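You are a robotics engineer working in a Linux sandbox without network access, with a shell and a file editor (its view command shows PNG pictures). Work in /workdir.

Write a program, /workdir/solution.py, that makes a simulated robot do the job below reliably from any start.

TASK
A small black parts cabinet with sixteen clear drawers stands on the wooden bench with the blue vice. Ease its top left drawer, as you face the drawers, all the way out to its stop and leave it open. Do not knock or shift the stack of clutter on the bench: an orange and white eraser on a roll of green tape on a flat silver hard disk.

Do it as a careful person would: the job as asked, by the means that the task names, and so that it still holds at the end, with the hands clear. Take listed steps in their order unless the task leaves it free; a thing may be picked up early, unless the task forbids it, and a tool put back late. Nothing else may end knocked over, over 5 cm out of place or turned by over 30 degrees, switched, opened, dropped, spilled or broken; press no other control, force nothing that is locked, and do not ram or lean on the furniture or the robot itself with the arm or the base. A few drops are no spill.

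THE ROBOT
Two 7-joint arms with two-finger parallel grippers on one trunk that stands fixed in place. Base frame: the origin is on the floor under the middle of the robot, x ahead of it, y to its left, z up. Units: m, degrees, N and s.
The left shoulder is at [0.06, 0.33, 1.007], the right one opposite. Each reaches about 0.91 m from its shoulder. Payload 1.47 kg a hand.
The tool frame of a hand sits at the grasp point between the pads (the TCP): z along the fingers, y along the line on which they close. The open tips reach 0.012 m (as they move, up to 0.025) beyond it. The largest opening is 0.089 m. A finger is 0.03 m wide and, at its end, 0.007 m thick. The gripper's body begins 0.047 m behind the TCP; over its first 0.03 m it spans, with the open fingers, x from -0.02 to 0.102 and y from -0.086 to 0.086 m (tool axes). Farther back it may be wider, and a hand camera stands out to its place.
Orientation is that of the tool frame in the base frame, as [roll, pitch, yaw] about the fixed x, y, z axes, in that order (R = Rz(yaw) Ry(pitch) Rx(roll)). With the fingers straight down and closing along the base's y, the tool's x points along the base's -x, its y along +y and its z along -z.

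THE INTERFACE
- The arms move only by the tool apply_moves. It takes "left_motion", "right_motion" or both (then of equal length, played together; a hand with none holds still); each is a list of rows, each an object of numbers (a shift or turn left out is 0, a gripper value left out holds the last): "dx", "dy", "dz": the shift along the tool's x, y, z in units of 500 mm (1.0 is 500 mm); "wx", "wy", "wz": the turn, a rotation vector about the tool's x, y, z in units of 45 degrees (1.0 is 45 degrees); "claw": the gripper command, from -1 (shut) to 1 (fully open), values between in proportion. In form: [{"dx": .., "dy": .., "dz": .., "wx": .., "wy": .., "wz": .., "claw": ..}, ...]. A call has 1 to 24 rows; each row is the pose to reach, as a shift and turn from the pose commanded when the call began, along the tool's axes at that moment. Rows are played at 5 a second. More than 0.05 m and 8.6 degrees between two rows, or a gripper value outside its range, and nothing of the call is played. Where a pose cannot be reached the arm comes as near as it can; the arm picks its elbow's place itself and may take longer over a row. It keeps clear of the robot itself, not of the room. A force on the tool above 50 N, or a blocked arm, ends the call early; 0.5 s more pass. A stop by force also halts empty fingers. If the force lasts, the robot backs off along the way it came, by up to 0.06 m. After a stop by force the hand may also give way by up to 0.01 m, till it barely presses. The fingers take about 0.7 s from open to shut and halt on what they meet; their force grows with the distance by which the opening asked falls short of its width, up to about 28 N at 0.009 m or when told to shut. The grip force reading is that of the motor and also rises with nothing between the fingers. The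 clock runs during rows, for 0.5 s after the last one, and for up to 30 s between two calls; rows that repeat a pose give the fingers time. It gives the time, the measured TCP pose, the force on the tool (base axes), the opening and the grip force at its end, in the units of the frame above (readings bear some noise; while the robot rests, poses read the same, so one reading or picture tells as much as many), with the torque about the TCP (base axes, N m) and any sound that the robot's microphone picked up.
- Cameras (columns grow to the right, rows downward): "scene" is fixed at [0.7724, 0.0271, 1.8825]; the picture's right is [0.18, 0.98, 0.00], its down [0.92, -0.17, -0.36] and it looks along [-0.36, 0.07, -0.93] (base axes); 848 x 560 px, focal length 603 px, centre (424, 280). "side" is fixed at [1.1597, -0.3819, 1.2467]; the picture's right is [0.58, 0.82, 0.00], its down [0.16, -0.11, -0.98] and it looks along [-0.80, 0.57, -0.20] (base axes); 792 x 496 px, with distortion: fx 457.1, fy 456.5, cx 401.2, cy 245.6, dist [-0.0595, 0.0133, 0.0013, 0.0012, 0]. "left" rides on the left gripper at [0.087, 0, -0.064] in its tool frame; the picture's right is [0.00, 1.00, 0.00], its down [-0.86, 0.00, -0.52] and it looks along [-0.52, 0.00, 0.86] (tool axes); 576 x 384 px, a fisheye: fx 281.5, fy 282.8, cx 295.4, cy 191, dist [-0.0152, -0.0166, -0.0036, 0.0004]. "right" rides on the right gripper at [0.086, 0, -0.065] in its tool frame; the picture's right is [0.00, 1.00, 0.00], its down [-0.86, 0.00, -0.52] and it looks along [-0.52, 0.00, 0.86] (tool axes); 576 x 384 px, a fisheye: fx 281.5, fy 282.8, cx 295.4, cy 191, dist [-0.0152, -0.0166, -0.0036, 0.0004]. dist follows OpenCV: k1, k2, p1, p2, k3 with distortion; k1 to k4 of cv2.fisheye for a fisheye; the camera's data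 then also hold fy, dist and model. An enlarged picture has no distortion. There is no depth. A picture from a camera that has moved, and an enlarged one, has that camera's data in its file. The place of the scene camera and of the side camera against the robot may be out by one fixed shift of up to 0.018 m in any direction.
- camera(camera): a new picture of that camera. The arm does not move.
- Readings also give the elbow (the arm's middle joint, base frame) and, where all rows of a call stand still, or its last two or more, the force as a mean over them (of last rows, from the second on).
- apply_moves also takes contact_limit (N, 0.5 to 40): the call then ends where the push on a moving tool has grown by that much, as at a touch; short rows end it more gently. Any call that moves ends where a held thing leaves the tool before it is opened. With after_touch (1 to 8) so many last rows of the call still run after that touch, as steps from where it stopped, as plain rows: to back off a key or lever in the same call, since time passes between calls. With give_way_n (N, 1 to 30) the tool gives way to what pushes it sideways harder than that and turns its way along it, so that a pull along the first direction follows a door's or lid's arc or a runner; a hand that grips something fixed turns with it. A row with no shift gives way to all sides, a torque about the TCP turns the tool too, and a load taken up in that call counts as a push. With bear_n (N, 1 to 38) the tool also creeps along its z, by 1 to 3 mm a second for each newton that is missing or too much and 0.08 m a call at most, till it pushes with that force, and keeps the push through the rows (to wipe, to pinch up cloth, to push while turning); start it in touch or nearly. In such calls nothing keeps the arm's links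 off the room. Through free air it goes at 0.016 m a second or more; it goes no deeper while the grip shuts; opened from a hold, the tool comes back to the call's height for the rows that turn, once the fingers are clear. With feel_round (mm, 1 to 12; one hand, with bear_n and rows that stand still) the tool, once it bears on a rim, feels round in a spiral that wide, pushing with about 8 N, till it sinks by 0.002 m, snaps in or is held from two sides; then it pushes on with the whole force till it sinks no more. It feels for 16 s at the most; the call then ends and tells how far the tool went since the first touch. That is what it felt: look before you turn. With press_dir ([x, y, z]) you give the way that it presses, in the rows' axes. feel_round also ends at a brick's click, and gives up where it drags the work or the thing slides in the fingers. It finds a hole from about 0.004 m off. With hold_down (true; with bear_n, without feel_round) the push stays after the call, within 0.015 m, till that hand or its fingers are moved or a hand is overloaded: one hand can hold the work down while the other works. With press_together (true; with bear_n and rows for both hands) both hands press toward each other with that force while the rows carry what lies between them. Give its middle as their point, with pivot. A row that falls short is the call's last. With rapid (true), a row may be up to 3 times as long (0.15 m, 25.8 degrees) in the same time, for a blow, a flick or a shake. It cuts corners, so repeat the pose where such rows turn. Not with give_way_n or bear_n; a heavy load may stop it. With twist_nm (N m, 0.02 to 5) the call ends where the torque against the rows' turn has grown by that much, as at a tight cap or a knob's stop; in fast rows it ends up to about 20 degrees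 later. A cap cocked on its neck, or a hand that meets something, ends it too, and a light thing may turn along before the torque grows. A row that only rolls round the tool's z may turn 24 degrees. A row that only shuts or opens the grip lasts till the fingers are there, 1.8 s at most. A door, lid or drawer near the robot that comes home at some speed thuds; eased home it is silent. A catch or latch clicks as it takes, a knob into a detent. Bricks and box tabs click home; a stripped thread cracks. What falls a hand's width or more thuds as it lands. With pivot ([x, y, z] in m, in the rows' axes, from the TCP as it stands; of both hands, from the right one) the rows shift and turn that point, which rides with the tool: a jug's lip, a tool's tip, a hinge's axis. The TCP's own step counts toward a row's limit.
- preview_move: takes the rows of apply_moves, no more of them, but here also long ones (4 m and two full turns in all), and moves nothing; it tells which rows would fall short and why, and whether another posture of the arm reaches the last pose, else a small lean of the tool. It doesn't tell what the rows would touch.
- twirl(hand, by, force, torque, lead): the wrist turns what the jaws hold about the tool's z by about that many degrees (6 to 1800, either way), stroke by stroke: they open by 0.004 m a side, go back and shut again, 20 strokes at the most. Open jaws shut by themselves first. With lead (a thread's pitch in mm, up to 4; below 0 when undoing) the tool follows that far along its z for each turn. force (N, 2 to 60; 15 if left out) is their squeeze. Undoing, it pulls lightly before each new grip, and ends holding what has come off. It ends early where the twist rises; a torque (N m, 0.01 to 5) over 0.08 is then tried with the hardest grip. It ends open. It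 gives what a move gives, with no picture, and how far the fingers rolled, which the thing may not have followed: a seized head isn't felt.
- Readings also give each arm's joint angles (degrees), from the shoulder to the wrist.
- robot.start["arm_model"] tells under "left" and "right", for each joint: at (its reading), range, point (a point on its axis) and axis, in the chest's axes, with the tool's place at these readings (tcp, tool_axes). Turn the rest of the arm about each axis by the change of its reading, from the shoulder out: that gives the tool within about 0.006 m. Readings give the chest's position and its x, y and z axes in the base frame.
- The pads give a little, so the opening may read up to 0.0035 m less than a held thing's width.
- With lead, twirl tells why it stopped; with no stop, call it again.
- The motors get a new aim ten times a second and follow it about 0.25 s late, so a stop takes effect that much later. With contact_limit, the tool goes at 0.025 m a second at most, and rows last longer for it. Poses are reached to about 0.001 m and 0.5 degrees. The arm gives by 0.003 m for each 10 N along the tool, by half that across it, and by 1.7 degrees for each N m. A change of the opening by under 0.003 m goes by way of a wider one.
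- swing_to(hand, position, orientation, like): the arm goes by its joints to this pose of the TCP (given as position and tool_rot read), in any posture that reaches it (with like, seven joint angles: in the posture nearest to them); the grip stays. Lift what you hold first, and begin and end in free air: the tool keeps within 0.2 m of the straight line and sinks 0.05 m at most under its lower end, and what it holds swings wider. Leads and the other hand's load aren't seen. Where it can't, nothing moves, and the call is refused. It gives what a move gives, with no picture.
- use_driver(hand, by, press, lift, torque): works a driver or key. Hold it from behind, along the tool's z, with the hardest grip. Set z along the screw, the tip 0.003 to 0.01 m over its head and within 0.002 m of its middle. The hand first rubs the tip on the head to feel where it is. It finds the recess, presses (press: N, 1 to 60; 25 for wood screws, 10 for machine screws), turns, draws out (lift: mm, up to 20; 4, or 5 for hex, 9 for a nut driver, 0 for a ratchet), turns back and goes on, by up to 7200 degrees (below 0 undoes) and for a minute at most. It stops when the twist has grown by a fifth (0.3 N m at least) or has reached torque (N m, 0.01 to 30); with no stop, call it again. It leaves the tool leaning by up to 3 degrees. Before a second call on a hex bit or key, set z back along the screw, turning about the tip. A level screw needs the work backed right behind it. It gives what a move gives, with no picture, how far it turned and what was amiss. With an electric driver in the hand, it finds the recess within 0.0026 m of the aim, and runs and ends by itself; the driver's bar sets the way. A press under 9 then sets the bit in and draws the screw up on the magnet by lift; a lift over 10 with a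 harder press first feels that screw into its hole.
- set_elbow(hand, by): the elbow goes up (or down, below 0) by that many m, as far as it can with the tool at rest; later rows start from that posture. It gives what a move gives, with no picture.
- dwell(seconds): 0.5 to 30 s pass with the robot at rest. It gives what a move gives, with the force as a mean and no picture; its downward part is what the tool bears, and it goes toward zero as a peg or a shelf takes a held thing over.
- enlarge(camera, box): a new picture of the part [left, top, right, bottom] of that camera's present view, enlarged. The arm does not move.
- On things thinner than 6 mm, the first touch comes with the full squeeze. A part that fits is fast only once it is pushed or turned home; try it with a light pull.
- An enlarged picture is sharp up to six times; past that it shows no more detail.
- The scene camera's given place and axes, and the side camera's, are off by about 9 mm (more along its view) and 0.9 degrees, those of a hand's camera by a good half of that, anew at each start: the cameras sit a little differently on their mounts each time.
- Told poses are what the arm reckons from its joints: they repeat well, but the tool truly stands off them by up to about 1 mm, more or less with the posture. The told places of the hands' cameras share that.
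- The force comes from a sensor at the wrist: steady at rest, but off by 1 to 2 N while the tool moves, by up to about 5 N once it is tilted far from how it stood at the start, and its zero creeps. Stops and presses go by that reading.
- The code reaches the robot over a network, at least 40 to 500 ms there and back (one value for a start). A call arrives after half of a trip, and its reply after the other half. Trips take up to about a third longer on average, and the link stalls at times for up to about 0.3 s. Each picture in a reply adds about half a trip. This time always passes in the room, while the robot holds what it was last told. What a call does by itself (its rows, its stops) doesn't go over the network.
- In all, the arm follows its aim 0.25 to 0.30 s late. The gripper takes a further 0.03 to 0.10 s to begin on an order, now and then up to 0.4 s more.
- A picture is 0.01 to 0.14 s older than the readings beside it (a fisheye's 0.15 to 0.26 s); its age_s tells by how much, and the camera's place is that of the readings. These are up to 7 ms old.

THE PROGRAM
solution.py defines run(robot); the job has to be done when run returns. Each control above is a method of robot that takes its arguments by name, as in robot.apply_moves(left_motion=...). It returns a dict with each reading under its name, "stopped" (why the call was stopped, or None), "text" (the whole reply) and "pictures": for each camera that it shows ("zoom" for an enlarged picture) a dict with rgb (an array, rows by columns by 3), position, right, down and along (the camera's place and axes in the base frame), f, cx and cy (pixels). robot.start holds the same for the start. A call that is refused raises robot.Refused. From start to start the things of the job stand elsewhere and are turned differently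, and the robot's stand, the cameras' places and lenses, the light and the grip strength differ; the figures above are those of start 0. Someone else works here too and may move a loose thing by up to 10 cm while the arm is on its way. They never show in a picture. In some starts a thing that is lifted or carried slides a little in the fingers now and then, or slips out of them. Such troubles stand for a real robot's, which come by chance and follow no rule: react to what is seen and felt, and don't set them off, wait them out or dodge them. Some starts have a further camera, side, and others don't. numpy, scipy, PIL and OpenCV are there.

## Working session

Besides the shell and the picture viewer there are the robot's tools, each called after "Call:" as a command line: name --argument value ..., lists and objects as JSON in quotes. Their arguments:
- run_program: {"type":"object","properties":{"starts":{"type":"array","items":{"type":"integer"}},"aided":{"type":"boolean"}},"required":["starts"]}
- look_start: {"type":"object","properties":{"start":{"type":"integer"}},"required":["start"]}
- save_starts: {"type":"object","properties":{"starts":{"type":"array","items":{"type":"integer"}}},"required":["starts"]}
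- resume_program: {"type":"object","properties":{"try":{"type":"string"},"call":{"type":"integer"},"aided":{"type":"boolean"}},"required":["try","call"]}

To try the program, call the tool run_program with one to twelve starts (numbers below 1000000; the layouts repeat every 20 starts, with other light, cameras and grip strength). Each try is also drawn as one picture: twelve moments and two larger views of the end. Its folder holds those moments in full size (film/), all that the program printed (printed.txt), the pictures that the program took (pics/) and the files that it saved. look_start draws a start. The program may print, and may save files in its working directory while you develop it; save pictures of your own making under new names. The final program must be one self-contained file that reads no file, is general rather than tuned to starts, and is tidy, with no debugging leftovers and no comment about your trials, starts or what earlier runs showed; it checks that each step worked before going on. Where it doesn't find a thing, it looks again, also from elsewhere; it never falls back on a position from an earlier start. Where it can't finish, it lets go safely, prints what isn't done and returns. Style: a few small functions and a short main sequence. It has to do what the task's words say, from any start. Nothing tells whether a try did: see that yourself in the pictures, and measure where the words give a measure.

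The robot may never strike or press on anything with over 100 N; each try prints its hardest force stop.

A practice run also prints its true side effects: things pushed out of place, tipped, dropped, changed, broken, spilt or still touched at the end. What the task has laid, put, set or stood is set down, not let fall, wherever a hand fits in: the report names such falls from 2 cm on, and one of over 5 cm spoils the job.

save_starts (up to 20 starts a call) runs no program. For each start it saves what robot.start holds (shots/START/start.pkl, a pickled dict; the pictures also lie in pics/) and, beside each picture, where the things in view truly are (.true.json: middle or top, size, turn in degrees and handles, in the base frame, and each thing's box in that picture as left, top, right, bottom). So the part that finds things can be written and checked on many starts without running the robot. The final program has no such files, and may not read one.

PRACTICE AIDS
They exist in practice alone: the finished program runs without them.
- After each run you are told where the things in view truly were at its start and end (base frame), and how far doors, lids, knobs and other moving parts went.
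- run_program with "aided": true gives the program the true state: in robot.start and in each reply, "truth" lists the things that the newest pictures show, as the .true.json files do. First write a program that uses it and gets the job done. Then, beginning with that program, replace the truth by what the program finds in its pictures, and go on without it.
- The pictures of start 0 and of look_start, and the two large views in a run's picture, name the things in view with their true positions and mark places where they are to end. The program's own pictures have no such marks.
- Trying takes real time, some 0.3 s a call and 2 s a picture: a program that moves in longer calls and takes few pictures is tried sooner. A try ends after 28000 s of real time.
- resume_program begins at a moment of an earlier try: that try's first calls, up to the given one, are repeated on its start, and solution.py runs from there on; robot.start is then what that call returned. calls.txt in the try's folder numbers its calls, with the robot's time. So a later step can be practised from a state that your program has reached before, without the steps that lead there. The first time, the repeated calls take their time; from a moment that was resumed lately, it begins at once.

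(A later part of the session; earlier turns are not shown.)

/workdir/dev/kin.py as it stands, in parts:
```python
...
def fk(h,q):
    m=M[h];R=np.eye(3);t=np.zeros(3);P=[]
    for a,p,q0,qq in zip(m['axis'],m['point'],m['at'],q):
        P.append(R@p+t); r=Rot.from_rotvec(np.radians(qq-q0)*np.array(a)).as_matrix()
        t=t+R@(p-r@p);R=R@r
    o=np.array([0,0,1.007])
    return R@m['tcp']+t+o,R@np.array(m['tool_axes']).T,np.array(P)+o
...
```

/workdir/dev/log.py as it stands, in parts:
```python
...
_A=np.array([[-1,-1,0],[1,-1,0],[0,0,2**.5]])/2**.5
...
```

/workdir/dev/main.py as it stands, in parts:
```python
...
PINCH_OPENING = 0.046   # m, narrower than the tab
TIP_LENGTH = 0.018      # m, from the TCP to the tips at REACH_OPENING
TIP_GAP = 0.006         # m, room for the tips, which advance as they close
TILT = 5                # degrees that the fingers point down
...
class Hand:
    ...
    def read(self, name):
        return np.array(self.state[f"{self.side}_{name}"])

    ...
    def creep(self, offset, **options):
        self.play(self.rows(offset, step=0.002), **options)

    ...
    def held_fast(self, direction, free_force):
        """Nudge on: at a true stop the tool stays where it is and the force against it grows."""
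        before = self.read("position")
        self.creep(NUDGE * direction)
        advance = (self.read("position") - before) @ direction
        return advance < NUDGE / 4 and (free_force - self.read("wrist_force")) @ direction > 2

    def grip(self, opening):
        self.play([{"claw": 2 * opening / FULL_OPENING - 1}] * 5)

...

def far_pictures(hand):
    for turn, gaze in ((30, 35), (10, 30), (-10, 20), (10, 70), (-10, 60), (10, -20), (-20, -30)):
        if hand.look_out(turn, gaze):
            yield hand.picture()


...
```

```bash
cd /workdir; for d in $(ls -d runs/* | tail -2); do echo $d; grep -E "FIT" $d/log.txt; tail -n +28 $d/log.txt | cut -c1-125; done
```

```text
runs/008_start4
  FIT out/right/up [ 1.1 -4.9  7. ] head 44.65 pitch [95.2 72.5] mount [ 1.   0.1 -0.1] [-0.09 -0.25 -0.21] rms 0.2
  FIT out/right/up [-11.4  -0.7  -5.2] head 44.68 pitch [96.2 73.1] mount [-0.8  0.2 -5.7] [-0.46 -0.14  0.19] rms 0.39
62.1 apply l [9.7 0.1 0.1] [-0.3 -0.1 -0. ] F [ 0.6 -0.1  1.5] 0.0781 0.6 [ 32  23   6  90 -90  82 112] stopped in row 17 (le
63.5 apply l [9.3 0.4 0.1] [-0.2 -0.1 -0. ] F [ 4.6 -1.2  1.3] 0.0788 2.1 [ 32  24   6  89 -90  82 112]
65.5 apply l [15.6 -0.9  0.7] [-0.4 -0.2 -0. ] F [-0.8 -0.2  1.6] 0.0781 0.1 [ 32  23   6  90 -90  82 112]
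67.9 apply l [15.6 -0.3  0.4] [-0.6 -0.2 -0. ] F [-0.7  1.6  1.7] 0.0557 25.5 [ 32  23   6  90 -90  82 112]
69.1 apply l [15.6 -0.2  0.4] [-0.5 -0.2 -0. ] F [-0.6  0.6  1.8] 0.0557 25.7 [ 32  23   6  90 -90  82 112]
74.9 apply l [63.4 -0.1  0.3] [-0.2 -0.2  0. ] F [-0.3 -2.   1.6] 0.0557 26.3 [ 36  22   8  91 -89  88 113]
76.1 apply l [63.8 -0.1  0.3] [-0.2 -0.2  0. ] F [-0.3 -2.3  2.8] 0.0557 26.1 [ 36  22   8  91 -89  88 113]
81.9 apply l [111.8   0.1   0.2] [-0.4 -0.1 -0. ] F [-0.7  1.6  1.5] 0.0557 26.1 [ 40  22  10  91 -87  93 114]
83.2 apply l [111.3  -0.    0.2] [-0.4 -0.2 -0. ] F [-0.3  2.4  1.8] 0.0557 26.3 [ 40  22  10  91 -87  93 114]
86.7 apply l [132.5  -0.1   0.4] [-0.3 -0.1  0. ] F [-0.7 -1.   2.8] 0.0557 26.5 [ 42  23  11  90 -86  96 114] stopped in row
88.1 apply l [135.6  -0.1   0.3] [-0.3  0.  -0. ] F [-1.5 -0.2  3.5] 0.0557 25.8 [ 42  23  11  90 -86  96 114]
89.4 apply l [136.7   0.1   0.4] [-0.4  0.  -0. ] F [-0.5  1.5  3. ] 0.0557 26.0 [ 42  23  11  90 -86  96 114]
91.4 apply l [140.2  -0.2   0.3] [-0.3 -0.   0. ] F [-1.6 -0.   2. ] 0.0557 25.9 [ 43  23  11  90 -86  97 114] stopped in row
93.0 apply l [140.4  -0.2   0.3] [-0.3  0.1  0. ] F [-6.6  2.3  1.4] 0.0557 26.6 [ 43  23  11  90 -86  97 114]
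95.6 apply l [140.6  -0.1   0.3] [-0.2 -0.   0. ] F [-0.7 -0.2  1.5] 0.0783 0.1 [ 43  23  11  90 -86  97 114]
97.5 apply l [222.4  -2.2  -0.2] [-0.5 -0.1 -0. ] F [-0.8 -0.1  1.4] 0.0783 0.0 [ 50  26  14  86 -84 106 114]
99.0 dwell l [222.4  -2.2  -0.1] [-0.5 -0.   0. ] F [-0.7 -0.2  1.4] 0.0783 0.1 
  SEEN 0.122
runs/008_start8
  FIT out/right/up [-28.8   1.8  -8.7] head 44.81 pitch [97.4 74.3] mount [ 1.4  0.2 -0.2] [-0.23 -0.24 -0.63] rms 0.34
  FIT out/right/up [-13.4  -1.4  -4.7] head 44.51 pitch [96.6 73.4] mount [3.6 2.1 2.9] [-0.32  0.15 -0.66] rms 0.41
64.5 apply l [ 9.8 -1.5 -0.8] [-0.2 -0.2  0.2] F [-0.1  1.1 -2.7] 0.0775 0.0 [ 32  23   6  90 -90  82 112] stopped in row 16 
66.1 apply l [ 9.  -1.6 -0.3] [-0.4 -0.1  0.1] F [ 3.6 -0.1 -2.4] 0.0784 1.5 [ 32  23   6  90 -90  82 112]
68.2 apply l [16.  -2.4 -0.1] [-0.2 -0.2  0.2] F [-1.  -0.4 -2.6] 0.0781 0.0 [ 33  23   6  90 -90  82 112]
70.8 apply l [17.3 -0.1  0.6] [-0.6 -0.2  0.1] F [-0.9  4.3 -2.2] 0.0555 25.8 [ 33  23   6  90 -90  82 112]
72.3 apply l [16.6 -0.1  0.6] [-0.5 -0.2  0.1] F [ 1.2  1.3 -1.8] 0.0555 26.0 [ 33  23   6  90 -90  82 112]
78.2 apply l [63.5 -0.3  0.3] [-0.3 -0.2  0.1] F [-0.7  2.5 -2.3] 0.0555 26.2 [ 37  22   8  91 -89  88 113]
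79.5 apply l [63.4 -0.3  0.3] [-0.2 -0.2  0.1] F [-0.6 -5.6 -2.3] 0.0555 25.9 [ 37  22   8  91 -88  88 113]
85.0 apply l [105.1  -0.1   0.3] [-0.1 -0.2  0.1] F [-0.4 -1.6 -1.4] 0.0555 26.1 [ 40  23   9  90 -87  93 113] stopped in row
86.5 apply l [108.7  -0.1   0.4] [-0.2 -0.2  0.1] F [-1.1 -2.7 -1.7] 0.0555 25.9 [ 40  23  10  91 -87  93 113]
87.8 apply l [108.7  -0.1   0.4] [-0.2 -0.2  0.1] F [-0.   0.4 -2.3] 0.0555 26.3 [ 40  23  10  91 -87  93 113]
90.2 apply l [118.7   0.1   0.5] [-0.3 -0.2  0.1] F [-1.3 -1.2 -2.5] 0.0555 25.9 [ 41  23  10  91 -87  94 113] stopped in row
91.7 apply l [122.2  -0.1   0.3] [-0.4 -0.1  0.1] F [-0.3  2.4 -1.7] 0.0555 25.9 [ 42  23  10  91 -87  94 113]
93.0 apply l [121.8  -0.1   0.3] [-0.4 -0.2  0.1] F [-0.5  0.6 -2.4] 0.0555 26.4 [ 42  23  10  90 -87  94 113]
96.1 apply l [139.7  -0.    0.7] [-0.2 -0.1  0.1] F [-0.1 -0.  -1.7] 0.0555 26.3 [ 43  23  11  90 -86  97 113] stopped in row
97.6 apply l [139.9   0.1   0.7] [-0.3 -0.1  0.1] F [-5.5  1.6 -2.4] 0.0555 25.9 [ 43  23  11  90 -86  97 113]
100.3 apply l [140.2   0.1   0.7] [-0.1 -0.2  0.1] F [-0.5 -0.7 -2.2] 0.0784 0.1 [ 43  23  11  90 -86  97 113]
102.3 apply l [219.6  -4.2   0.2] [-0.8 -0.1 -0.1] F [-0.9 -0.6 -2.1] 0.0784 0.0 [ 50  25  13  87 -84 105 114]
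104.0 dwell l [220.   -4.    0.2] [-0.8 -0.1 -0.1] F [-0.7 -0.7 -2. ] 0.0784 0.1 
  SEEN 0.12
```

```bash
cd /workdir; sed -i 's/TIP_GAP = 0.006 /TIP_GAP = 0.007 /; s#advance < NUDGE / 4#advance < NUDGE / 3#' dev/main.py
cat > dev/faults.py <<'E'

# ---- fault injection ----
_run2=run
def run(robot):
    global touch_front, draw_out, see_grid, bring_hand
    y=robot.start['right_position'][1]
    mode='aim' if abs(y+0.0878)<.002 else 'slip' if abs(y+0.0508)<.002 else 'other'
    print('MODE',mode)
    tf,do,sg,bh=touch_front,draw_out,see_grid,bring_hand
    n=[0]
    if mode=='aim':
        def touch_front(hand,cab,f):
            n[0]+=1
            off={1:0.016*_A[1],2:-0.022*_A[2]}.get(n[0],0)
            return tf(hand,cab._replace(front=cab.front+off),f)
    if mode=='slip':
        def draw_out(hand,cab,f):
            n[0]+=1
            if n[0]<3:
                for i in range(n[0]*2): hand.creep(0.03*_A[0])
                hand.grip(0.062); hand.creep(0.02*_A[0]); hand.grip(PINCH_OPENING)
            return do(hand,cab,f)
    if mode=='other':
        def see_grid(p):
            n[0]+=1; v=sg(p)
            return v if n[0]>7 else None
        def bring_hand(hands,cab):
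            hands[1].reaches=lambda *a:False
            return bh(hands,cab)
    _run2(robot)
E
cat dev/main.py dev/log.py dev/faults.py > solution.py
```

```text
(no output)
```

Call:
run_program --starts '[5,6,7]' --aided true

```text
start 5: the program ran to its end; ended at 169 s after 89 calls; force stops 0; side effects: none; picture: runs/009_start5/film.png
truly, at the start (base frame, m): top left parts cabinet drawer middle [0.756, 0.212, 1.128], slid to 0.0 (shut 0.0, open 0.125); laptop hard disk middle [0.554, -0.224, 0.883], turned 45.0 degrees; insulating tape middle [0.554, -0.223, 0.896], turned 45.0 degrees; eraser middle [0.557, -0.226, 0.912], turned 45.0 degrees; vice jaw middle [0.392, -0.145, 0.95], slid to -0.0 (shut 0.0, open 0.08); vice screw bar middle [0.339, -0.198, 0.926], turned to -0.0 degrees (shut 0.0, open 200.0)
truly, at the end (base frame, m): top left parts cabinet drawer middle [0.668, 0.124, 1.128], slid to 0.1248 (shut 0.0, open 0.125); laptop hard disk middle [0.554, -0.224, 0.883], turned 45.0 degrees; insulating tape middle [0.554, -0.223, 0.896], turned 45.0 degrees; eraser middle [0.557, -0.226, 0.912], turned 45.0 degrees; usb stick middle [0.669, 0.125, 1.115], turned 45.0 degrees; vice jaw middle [0.392, -0.145, 0.95], slid to -0.0 (shut 0.0, open 0.08); memory module middle [0.733, 0.189, 1.039], turned 133.0 degrees; memory module middle [0.801, 0.12, 1.039], turned 134.0 degrees; second left parts cabinet drawer middle [0.756, 0.212, 1.055], slid to 0.0 (shut 0.0, open 0.125); top second parts cabinet drawer middle [0.825, 0.144, 1.128], slid to 0.0 (shut 0.0, open 0.125); block battery middle [0.826, 0.145, 1.135], turned 49.0 degrees; second second parts cabinet drawer middle [0.825, 0.144, 1.055], slid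 to 0.0 (shut 0.0, open 0.125); spare wireless card middle [0.74, 0.196, 0.966], turned 135.0 degrees; third left parts cabinet drawer middle [0.756, 0.212, 0.982], slid to 0.0 (shut 0.0, open 0.125); aa battery middle [0.873, 0.091, 1.118], turned 45.0 degrees; memory module middle [0.775, 0.231, 1.039], turned 132.0 degrees
truly, parts that move: top left parts cabinet drawer slides from 0 (shut) to 125 (open) mm: 0 at the start, 0 to 124.8 on the way, 124.8 at the end; vice jaw slides from 0 (shut) to 80 (open) mm: -0 at the start, -0 to -0 on the way, -0 at the end; vice screw bar turns from 0 (shut) to 200 (open) degrees: -0 at the start, -0 to -0 on the way, -0 at the end; top second parts cabinet drawer slides from 0 (shut) to 125 (open) mm: 0 at the start, 0 to 0 on the way, 0 at the end; second left parts cabinet drawer slides from 0 (shut) to 125 (open) mm: 0 at the start, 0 to 0 on the way, 0 at the end; second second parts cabinet drawer slides from 0 (shut) to 125 (open) mm: 0 at the start, 0 to 0 on the way, 0 at the end; top third parts cabinet drawer slides from 0 (shut) to 125 (open) mm: 0 at the start, 0 to 0 on the way, 0 at the end; third left parts cabinet drawer slides from 0 (shut) to 125 (open) mm: 0 at the start, 0 to 0 on the way, 0 at the end
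MODE aim
Attempt given up: the fingers met something before the drawer front.
Attempt given up: the fingers missed the pull tab.
The top left drawer stands open at its stop, 0.124 m out.

start 6: the program ran to its end; ended at 305 s after 131 calls; force stops 0; side effects: none; picture: runs/009_start6/film.png
truly, at the start (base frame, m): top left parts cabinet drawer middle [0.756, 0.212, 1.128], slid to 0.0 (shut 0.0, open 0.125); laptop hard disk middle [0.658, -0.12, 0.883], turned 45.0 degrees; insulating tape middle [0.657, -0.12, 0.896], turned 45.0 degrees; eraser middle [0.66, -0.123, 0.912], turned 45.0 degrees; vice jaw middle [0.392, -0.145, 0.95], slid to -0.0 (shut 0.0, open 0.08); vice screw bar middle [0.339, -0.198, 0.926], turned to -0.0 degrees (shut 0.0, open 200.0)
truly, at the end (base frame, m): top left parts cabinet drawer middle [0.668, 0.124, 1.128], slid to 0.1248 (shut 0.0, open 0.125); laptop hard disk middle [0.658, -0.12, 0.883], turned 45.0 degrees; insulating tape middle [0.657, -0.12, 0.896], turned 45.0 degrees; eraser middle [0.66, -0.123, 0.912], turned 45.0 degrees; usb stick middle [0.67, 0.126, 1.115], turned 45.0 degrees; vice jaw middle [0.392, -0.145, 0.95], slid to -0.0 (shut 0.0, open 0.08); memory module middle [0.733, 0.189, 1.039], turned 133.0 degrees; memory module middle [0.801, 0.12, 1.039], turned 134.0 degrees; second left parts cabinet drawer middle [0.756, 0.212, 1.055], slid to 0.0 (shut 0.0, open 0.125); top second parts cabinet drawer middle [0.825, 0.144, 1.128], slid to 0.0 (shut 0.0, open 0.125); block battery middle [0.826, 0.145, 1.135], turned 49.0 degrees; second second parts cabinet drawer middle [0.825, 0.144, 1.055], slid to 0.0 (shut 0.0, open 0.125); spare wireless card middle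 [0.74, 0.196, 0.966], turned 135.0 degrees; third left parts cabinet drawer middle [0.756, 0.212, 0.982], slid to 0.0 (shut 0.0, open 0.125); memory module middle [0.775, 0.231, 1.039], turned 132.0 degrees; aa battery middle [0.873, 0.091, 1.118], turned 45.0 degrees
truly, parts that move: top left parts cabinet drawer slides from 0 (shut) to 125 (open) mm: 0 at the start, 0 to 124.8 on the way, 124.8 at the end; vice jaw slides from 0 (shut) to 80 (open) mm: -0 at the start, -0 to -0 on the way, -0 at the end; vice screw bar turns from 0 (shut) to 200 (open) degrees: -0 at the start, -0 to -0 on the way, -0 at the end; top second parts cabinet drawer slides from 0 (shut) to 125 (open) mm: 0 at the start, 0 to 0 on the way, 0 at the end; second left parts cabinet drawer slides from 0 (shut) to 125 (open) mm: 0 at the start, 0 to 0 on the way, 0 at the end; second second parts cabinet drawer slides from 0 (shut) to 125 (open) mm: 0 at the start, 0 to 0 on the way, 0 at the end; top third parts cabinet drawer slides from 0 (shut) to 125 (open) mm: 0 at the start, 0 to 0 on the way, 0 at the end; third left parts cabinet drawer slides from 0 (shut) to 125 (open) mm: 0 at the start, 0 to 0 on the way, 0 at the end
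MODE slip
Attempt given up: the pull tab slipped out of the fingers.
Attempt given up: the pull tab slipped out of the fingers.
The top left drawer stands open at its stop, 0.125 m out.

start 7: the program ran to its end; ended at 59 s after 42 calls; force stops 0; side effects: cabinet drawer13 was not taken as far as it goes; picture: runs/009_start7/film.png
truly, at the start (base frame, m): top left parts cabinet drawer middle [0.756, 0.212, 1.128], slid to 0.0 (shut 0.0, open 0.125); laptop hard disk middle [0.567, -0.211, 0.883], turned 45.0 degrees; insulating tape middle [0.567, -0.21, 0.896], turned 45.0 degrees; eraser middle [0.57, -0.214, 0.912], turned 45.0 degrees; vice jaw middle [0.392, -0.145, 0.95], slid to -0.0 (shut 0.0, open 0.08); vice screw bar middle [0.339, -0.198, 0.926], turned to -0.0 degrees (shut 0.0, open 200.0)
truly, at the end (base frame, m): top left parts cabinet drawer middle [0.756, 0.212, 1.128], slid to 0.0 (shut 0.0, open 0.125); laptop hard disk middle [0.567, -0.211, 0.883], turned 45.0 degrees; insulating tape middle [0.567, -0.21, 0.896], turned 45.0 degrees; eraser middle [0.57, -0.214, 0.912], turned 45.0 degrees; usb stick middle [0.757, 0.213, 1.115], turned 45.0 degrees
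truly, parts that move: top left parts cabinet drawer slides from 0 (shut) to 125 (open) mm: 0 at the start, 0 to 0 on the way, 0 at the end; vice jaw slides from 0 (shut) to 80 (open) mm: -0 at the start, -0 to -0 on the way, -0 at the end; vice screw bar turns from 0 (shut) to 200 (open) degrees: -0 at the start, -0 to -0 on the way, -0 at the end; second left parts cabinet drawer slides from 0 (shut) to 125 (open) mm: 0 at the start, 0 to 0 on the way, 0 at the end; top second parts cabinet drawer slides from 0 (shut) to 125 (open) mm: 0 at the start, 0 to 0 on the way, 0 at the end; third left parts cabinet drawer slides from 0 (shut) to 125 (open) mm: 0 at the start, 0 to 0 on the way, 0 at the end; second second parts cabinet drawer slides from 0 (shut) to 125 (open) mm: 0 at the start, 0 to 0 on the way, 0 at the end
MODE other
Not done: the top left drawer is not open to its stop, as the cabinet was not found.
```

```bash
cd /workdir; for d in $(ls -d runs/* | tail -3 | head -2); do echo $d; grep -E "FIT|grid|SEEN" $d/log.txt | cut -c1-70 | tr '\n' ';'; echo; done; grep -v dwell runs/009_start7/log.txt | cut -c1-150
```

```text
runs/009_start5
  grid (16, 45) 0.27 s;  grid (16, 46) 0.4 s;  FIT out/right/up [-5.2 -9.3 -6.9] head 45.2 pitch [96.6 73.5] mount ;  grid (16, 45) 0.23 s;  grid (16, 45) 0.17 s;  grid (16, 46) 0.18 s;  grid (16, 46) 0.19 s;  FIT out/right/up [-11.1   0.5  -4.4] head 44.71 pitch [96.4 73.2] mo;  grid (16, 45) 0.21 s;  grid (16, 45) 0.41 s;  grid (16, 45) 0.18 s;  grid (16, 45) 0.42 s;  FIT out/right/up [-10.2   0.8  -4.4] head 44.64 pitch [96.1 72.9] mo;  grid (16, 45) 0.27 s;  grid (16, 45) 0.22 s;  grid (16, 46) 0.25 s;  grid (16, 45) 0.16 s;  FIT out/right/up [-9.6  0.2 -4.2] head 44.78 pitch [96.2 73.1] mount;  SEEN 0.13;
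runs/009_start6
  grid (16, 45) 0.25 s;  grid (16, 44) 0.45 s;  FIT out/right/up [-12.7  -4.    3. ] head 44.9 pitch [96.6 73.5] mou;  grid (16, 45) 0.54 s;  grid (16, 45) 0.56 s;  grid (16, 44) 0.51 s;  grid (16, 45) 0.19 s;  FIT out/right/up [-13.8   0.4  -4.5] head 44.65 pitch [96.4 73.1] mo;  grid None 0.18 s;  grid None 0.2 s;  grid None 0.2 s;  grid None 0.18 s;  grid (14, 45) 0.57 s;  grid None 0.21 s;  grid (13, 45) 0.14 s;  grid None 0.16 s;  grid None 0.19 s;  grid None 0.17 s;  grid None 0.13 s;  grid (13, 45) 0.28 s;  grid None 0.17 s;  grid None 0.19 s;  SEEN 0.12;
5.2 swing r [387.7  -0.4 144.1] [-10.    0.1   0.7] F [-0.1 -0.6  0.2] 0.0889 0.1 [  3 -39  -1 136 -88 -32  84]
  grid (16, 45) 0.41 s
11.0 swing r [449.3 132.2 144.2] [-15.   -0.2   1.4] F [-0.2 -0.2  0.3] 0.0889 0.1 [  5 -48   0 141  84  25 -85]
  grid (16, 46) 0.57 s
14.3 swing r [553.  235.2 143.9] [-25.   -0.2   2.1] F [-0.5 -0.8  0.1] 0.0889 0.0 [-28 -45   0 138  86  48 -90]
  grid (16, 46) 0.56 s
17.9 swing r [448.9 132.2 143.8] [24.8 -0.  -2. ] F [-0.4 -0.4  0.4] 0.0889 0.0 [ -28  -22    1  121   84   96 -100]
  grid (16, 46) 0.6 s
21.2 swing r [552.7 235.6 143.4] [14.9  0.1 -1.2] F [-0.1 -0.5  0.3] 0.0889 0.1 [ -21  -14  -22  113   78  101 -101]
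  grid (16, 46) 0.56 s
27.7 swing r [448.9 131.9 143.8] [-64.7  -0.1   5.5] F [0.5 0.1 0.2] 0.0889 0.1 [ 23 -45   3 138 -84  45  90]
  grid (16, 46) 0.73 s
31.2 swing r [616.3 272.1 144.4] [-74.4  -0.3   6.5] F [ 0.4 -0.   0.1] 0.0889 0.0 [-14 -48  -9 141 -86  10  80]
  grid None 0.1 s
36.2 swing l [ 218.4 -169.4  143.7] [-79.9   0.1   7.1] F [-0.6  0.1  0. ] 0.0889 0.2 [  49  -43   -2  131  118  -14 -119]
  grid None 0.12 s
39.3 swing l [  86.2 -231.7  144.3] [-74.5  -0.    6.6] F [-0.2 -0.1  0. ] 0.0889 0.0 [  5 -48   0 141  84  24 -85]
  grid None 0.07 s
42.3 swing l [ -17.4 -334.6  143.8] [-64.9  -0.1   5.8] F [-0.3 -0.   0. ] 0.0889 0.1 [-28 -44  -1 138  86  48 -90]
  grid None 0.07 s
45.5 swing l [  85.8 -231.5  144. ] [-114.4   -0.1   10.4] F [-0.2 -0.2 -0.2] 0.0889 0.0 [ -28  -22    1  121   84   96 -100]
  grid None 0.08 s
48.1 swing l [ -17.5 -334.7  143.1] [-104.6   -0.3    9.1] F [-0.5  0.1 -0.5] 0.0889 0.0 [ -21  -14  -22  113   78  100 -100]
  grid None 0.14 s
54.0 swing l [  85.8 -231.2  143.5] [-25.1  -0.2   2.3] F [-0.6 -0.   0.4] 0.0889 0.1 [ 23 -45   3 138 -84  45  90]
  grid None 0.07 s
57.7 swing l [ -53.5 -397.9  144. ] [-15.   -0.1   1.4] F [-0.3  0.1  0. ] 0.0889 0.0 [-15 -48  -8 142 -86  10  81]
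  grid None 0.06 s
```

```bash
cd /workdir; python3 - <<'E'
s=open('dev/main.py').read()
s=s.replace('''def far_pictures(hand):
    for turn, gaze in ((30, 35), (10, 30), (-10, 20), (10, 70), (-10, 60), (10, -20), (-20, -30)):
''','''def far_pictures(hand):
    """Pictures from high up that together cover all that lies before the robot."""
    for turn, gaze in ((30, 35), (10, 30), (-10, 20), (10, 70), (45, 15), (65, 10), (10, -20), (-20, -30)):
''')
open('dev/main.py','w').write(s)
E
cat dev/main.py dev/log.py dev/faults.py > solution.py
cat > dev/clear.py <<'E'
import sys; sys.path.insert(0,'dev')
from kin import *
A=np.array([[-1,-1,0],[1,-1,0],[0,0,2**.5]])/2**.5; H=np.array([.698,.154,1.143])
lo,hi=np.array([-.18,-.06,-.27]),np.array([.01,.35,.05])
def pts(h,q):
    p,R,P=fk(h,q)
    c=[(p+R@[x,y,z],0) for x,y,z in[(a,b,.012) for a in(-.015,.015) for b in(-.052,.052)]+[(a,b,-.047) for a in(-.04,.102) for b in(-.086,.086)]]
    return c+[(P[3],.06),(P[5],.06),(p-R[:,2]*.25,.06),(p-R[:,2]*.15,.05)]
for h,goal in(('right',[3,-39,-1,137,-88,-32,84]),('right',[13,-49,19,141,140,5,-125]),('left',[51,5,9,101,-87,84,106])):
    D=[];Z=[]
    for i in range(20):
        q0=np.array(pickle.load(open(f'shots/{i}/start.pkl','rb'))[h+'_joint angles'])
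        S=[x for t in np.linspace(0,1,30) for x in pts(h,q0+t*(goal-q0))]
        D.append(min(np.linalg.norm(A@(p-H)-np.clip(A@(p-H),lo,hi))-r for p,r in S)); Z.append(min(p[2]-r for p,r in S))
    print(h,'nearest to cabinet',round(min(D),3),'lowest',round(min(Z),3))
E
python3 dev/clear.py
```

```text
right nearest to cabinet 0.265 lowest 1.208
right nearest to cabinet 0.292 lowest 1.177
left nearest to cabinet 0.156 lowest 1.176
```

Call:
run_program --starts '[7]' --aided true

```text
start 7: the program ran to its end; ended at 134 s after 77 calls; force stops 0; side effects: none; picture: runs/010_start7/film.png
truly, at the start (base frame, m): top left parts cabinet drawer middle [0.756, 0.212, 1.128], slid to 0.0 (shut 0.0, open 0.125); laptop hard disk middle [0.567, -0.211, 0.883], turned 45.0 degrees; insulating tape middle [0.567, -0.21, 0.896], turned 45.0 degrees; eraser middle [0.57, -0.214, 0.912], turned 45.0 degrees; vice jaw middle [0.392, -0.145, 0.95], slid to -0.0 (shut 0.0, open 0.08); vice screw bar middle [0.339, -0.198, 0.926], turned to -0.0 degrees (shut 0.0, open 200.0)
truly, at the end (base frame, m): top left parts cabinet drawer middle [0.668, 0.124, 1.128], slid to 0.1248 (shut 0.0, open 0.125); laptop hard disk middle [0.567, -0.211, 0.883], turned 45.0 degrees; insulating tape middle [0.567, -0.21, 0.896], turned 45.0 degrees; eraser middle [0.57, -0.214, 0.912], turned 45.0 degrees; usb stick middle [0.669, 0.125, 1.115], turned 45.0 degrees; vice jaw middle [0.392, -0.145, 0.95], slid to -0.0 (shut 0.0, open 0.08); memory module middle [0.733, 0.189, 1.039], turned 133.0 degrees; memory module middle [0.801, 0.12, 1.039], turned 134.0 degrees; second left parts cabinet drawer middle [0.756, 0.212, 1.055], slid to 0.0 (shut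 0.0, open 0.125); top second parts cabinet drawer middle [0.825, 0.144, 1.128], slid to 0.0 (shut 0.0, open 0.125); block battery middle [0.826, 0.145, 1.135], turned 49.0 degrees; second second parts cabinet drawer middle [0.825, 0.144, 1.055], slid to 0.0 (shut 0.0, open 0.125); spare wireless card middle [0.74, 0.196, 0.966], turned 135.0 degrees; third left parts cabinet drawer middle [0.756, 0.212, 0.982], slid to 0.0 (shut 0.0, open 0.125); aa battery middle [0.873, 0.091, 1.118], turned 45.0 degrees; memory module middle [0.775, 0.231, 1.039], turned 132.0 degrees
truly, parts that move: top left parts cabinet drawer slides from 0 (shut) to 125 (open) mm: 0 at the start, 0 to 124.8 on the way, 124.8 at the end; vice jaw slides from 0 (shut) to 80 (open) mm: -0 at the start, -0 to -0 on the way, -0 at the end; vice screw bar turns from 0 (shut) to 200 (open) degrees: -0 at the start, -0 to -0 on the way, -0 at the end; second left parts cabinet drawer slides from 0 (shut) to 125 (open) mm: 0 at the start, 0 to 0 on the way, 0 at the end; top second parts cabinet drawer slides from 0 (shut) to 125 (open) mm: 0 at the start, 0 to 0 on the way, 0 at the end; third left parts cabinet drawer slides from 0 (shut) to 125 (open) mm: 0 at the start, 0 to 0 on the way, 0 at the end; second second parts cabinet drawer slides from 0 (shut) to 125 (open) mm: 0 at the start, 0 to 0 on the way, 0 at the end; top third parts cabinet drawer slides from 0 (shut) to 125 (open) mm: 0 at the start, 0 to 0 on the way, 0 at the end
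MODE other
The top left drawer stands open at its stop, 0.125 m out.
```

```bash
cd /workdir; grep -v dwell runs/010_start7/log.txt | tail -n +9 | cut -c1-135
```

```text
24.4 swing r [ 373.8 -108.7  144.2] [-29.8  -0.2   2.6] F [-0.  -0.3  0.4] 0.0889 0.1 [ 60 -45   2 138 -85  46  90]
  grid (16, 45) 0.73 s
27.8 swing r [ 399.2 -252.9  144.2] [-34.8  -0.1   3.1] F [0.6 0.4 0.1] 0.0889 0.1 [ 70 -29  22 125 -76  77  97]
  grid (16, 46) 0.36 s
31.2 swing r [449.8 132.4 143.3] [-64.7  -0.1   5.7] F [ 0.2 -0.2  0.1] 0.0889 0.0 [ 23 -45   3 138 -84  45  90]
  grid (16, 46) 0.91 s
34.9 swing r [616.2 272.2 144. ] [-74.8   0.2   6.5] F [ 0.1 -0.1  0.1] 0.0889 0.0 [-15 -48  -8 141 -88  10  82]
  grid None 0.15 s
39.9 swing l [ 218.2 -170.3  143.6] [-79.7   0.4   6.9] F [-0.6 -0.3  0. ] 0.0889 0.0 [  48  -44   -1  132  114  -13 -115]
  grid None 0.13 s
43.0 swing l [  85.4 -231.9  143.9] [-74.5  -0.2   6.6] F [-0.4 -0.1  0.1] 0.0889 0.0 [  5 -48   0 141  84  25 -85]
  grid None 0.08 s
45.9 swing l [ -17.3 -335.   143.8] [-64.7  -0.2   5.7] F [-0.4  0.   0.3] 0.0889 0.1 [-28 -44   0 138  86  48 -90]
  grid None 0.08 s
49.0 swing l [  86.2 -231.3  144. ] [-114.5    0.1   10. ] F [-0.1  0.6 -0.5] 0.0889 0.0 [ -28  -22    1  121   84   96 -100]
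  grid None 0.11 s
54.9 swing l [ 327.4 -155.6  144.2] [-59.9  -0.2   5.4] F [-0.4 -0.1  0. ] 0.0889 0.1 [ 60 -45   2 138 -85  46  90]
  grid (16, 45) 0.32 s
57.9 swing l [ 470.5 -180.5  143.8] [-54.9   0.2   4.7] F [-0.4 -0.2 -0.1] 0.0889 0.1 [ 70 -29  22 125 -77  77  97]
  grid (16, 44) 0.46 s
  FIT out/right/up [-11.2   3.2  -2.1] head 44.39 pitch [95.8 72.3] mount [ 0.8  0.4 -0.5] [-0.35  0.26  0.28] rms 0.79
63.9 swing r [615.5 271.5 143.7] [-44.6  -0.1   4.1] F [ 0.3 -0.6  0.3] 0.0889 0.0 [-34 -48   4 141  87  31 -86]
65.4 swing l [218.4   0.6  82.5] [-20.3  -0.    2.1] F [0.1 0.5 0. ] 0.0889 0.1 [ 48   6  10 101 -88  82 106]
70.5 swing l [ -54.4 -397.7  144.3] [-44.8  -0.2   3.9] F [-0.4  0.1 -0.1] 0.0889 0.1 [-34 -48   4 140  87  31 -86]
75.7 swing r [218.8   0.4  83. ] [-20.4  -0.1   1.6] F [ 0.1 -0.3  0.4] 0.0889 0.0 [  37  -13   -4  116 -134   12  134]
preview_move every row is in reach
76.6 apply r [219.    0.5  83. ] [-20.4  -0.    2.2] F [ 0.1 -0.4  0. ] 0.0889 0.0 [  37  -13   -4  116 -134   12  135]
  grid (16, 45) 0.24 s
79.9 apply r [219.7  71.6  32.7] [-19.8  -6.3 -33.1] F [ 0.1 -0.8  0.4] 0.0889 0.0 [  37   -8  -10  116 -166   14  130]
  grid (16, 46) 0.24 s
84.5 apply r [217.3 -58.8  33. ] [-25.1   7.9  37. ] F [ 0.2 -0.6  0.1] 0.0889 0.0 [  46  -13   -1  126 -121   31  162]
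  grid (16, 45) 0.28 s
88.0 apply r [218.5  -0.1  13.3] [-10.4   0.3   0.7] F [-0.1 -1.2  0.4] 0.0889 0.1 [  60  -12  -25  122 -176   17  171]
  grid (16, 47) 0.26 s
  FIT out/right/up [-14.5   2.2  -4.9] head 44.57 pitch [96.7 73.4] mount [2.1 3.9 0.9] [-0.06 -0.31  0.76] rms 0.43
91.4 apply r [218.8   0.4  12.1] [-10.4   0.3   0.9] F [ 0.  -0.6  0.3] 0.078 0.0 [  60  -12  -25  122 -176   17  171]
94.0 apply r [215.7   0.3   0.3] [-0.6 -0.2  0.1] F [ 0.1 -0.9  0.3] 0.078 0.0 [ 123  -69  -75  126 -144   27   82]
103.2 apply r [33.2  0.4  0.3] [-0.5 -0.2 -0.1] F [ 0.3 -1.   0.1] 0.078 0.0 [ 160  -71  -90   84 -142   22   71]
106.9 apply r [9.  0.5 1.3] [-0.2  0.1 -0.1] F [ 1.3 -0.1  0.3] 0.078 0.5 [ 166  -72  -92   77 -139   19   67] stopped in row 15 (right
107.9 apply r [8.3 0.8 1.3] [-0.1  0.3 -0.1] F [10.5 -1.2  0.1] 0.0794 4.3 [ 166  -72  -92   76 -139   19   67]
109.4 apply r [11.7  1.1  0. ] [-0.1  0.3 -0.2] F [-0.1 -0.6  0.2] 0.078 0.0 [ 165  -72  -91   77 -140   20   68] stopped in row 5 (rig
111.2 apply r [14.4  1.1  0.8] [-0.1  0.5 -0.1] F [ 8.3 -0.3  0.4] 0.0556 26.6 [ 165  -72  -91   78 -141   20   68]
116.7 apply r [59.2  1.1  0.4] [-0.3  0.3 -0.1] F [-0.5  2.5  0.6] 0.0556 26.4 [ 155  -71  -87   92 -144   24   73]
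117.5 apply r [59.1  1.1  0.4] [-0.2  0.3 -0.1] F [-0.1 -0.4  0.4] 0.0556 26.5 [ 155  -71  -87   92 -144   23   73]
122.9 apply r [106.8   0.8   0.2] [-0.1  0.3 -0.1] F [ 0.1 -0.5  0.6] 0.0556 26.4 [ 145  -70  -84  104 -146   26   77]
127.3 apply r [139.3   0.8   0. ] [-0.2  0.2 -0.1] F [-0.3  0.3  0.2] 0.0556 26.5 [ 138  -70  -81  111 -146   27   78] stopped in row 1
128.3 apply r [139.7   0.8   0. ] [-0.3  0.1 -0.1] F [-10.3  -1.6   0.3] 0.0556 26.1 [ 138  -70  -81  111 -146   27   78]
130.8 apply r [139.7   0.8   0. ] [-0.2  0.2 -0.1] F [ 0.  -0.7  0.3] 0.0784 0.1 [ 138  -70  -81  111 -146   27   78]
132.4 apply r [219.8   0.8   0.5] [-0.2  0.2 -0.1] F [-0.1 -0.6  0.1] 0.0784 0.1 [ 122  -71  -74  127 -144   28   80]
  SEEN 0.118
```

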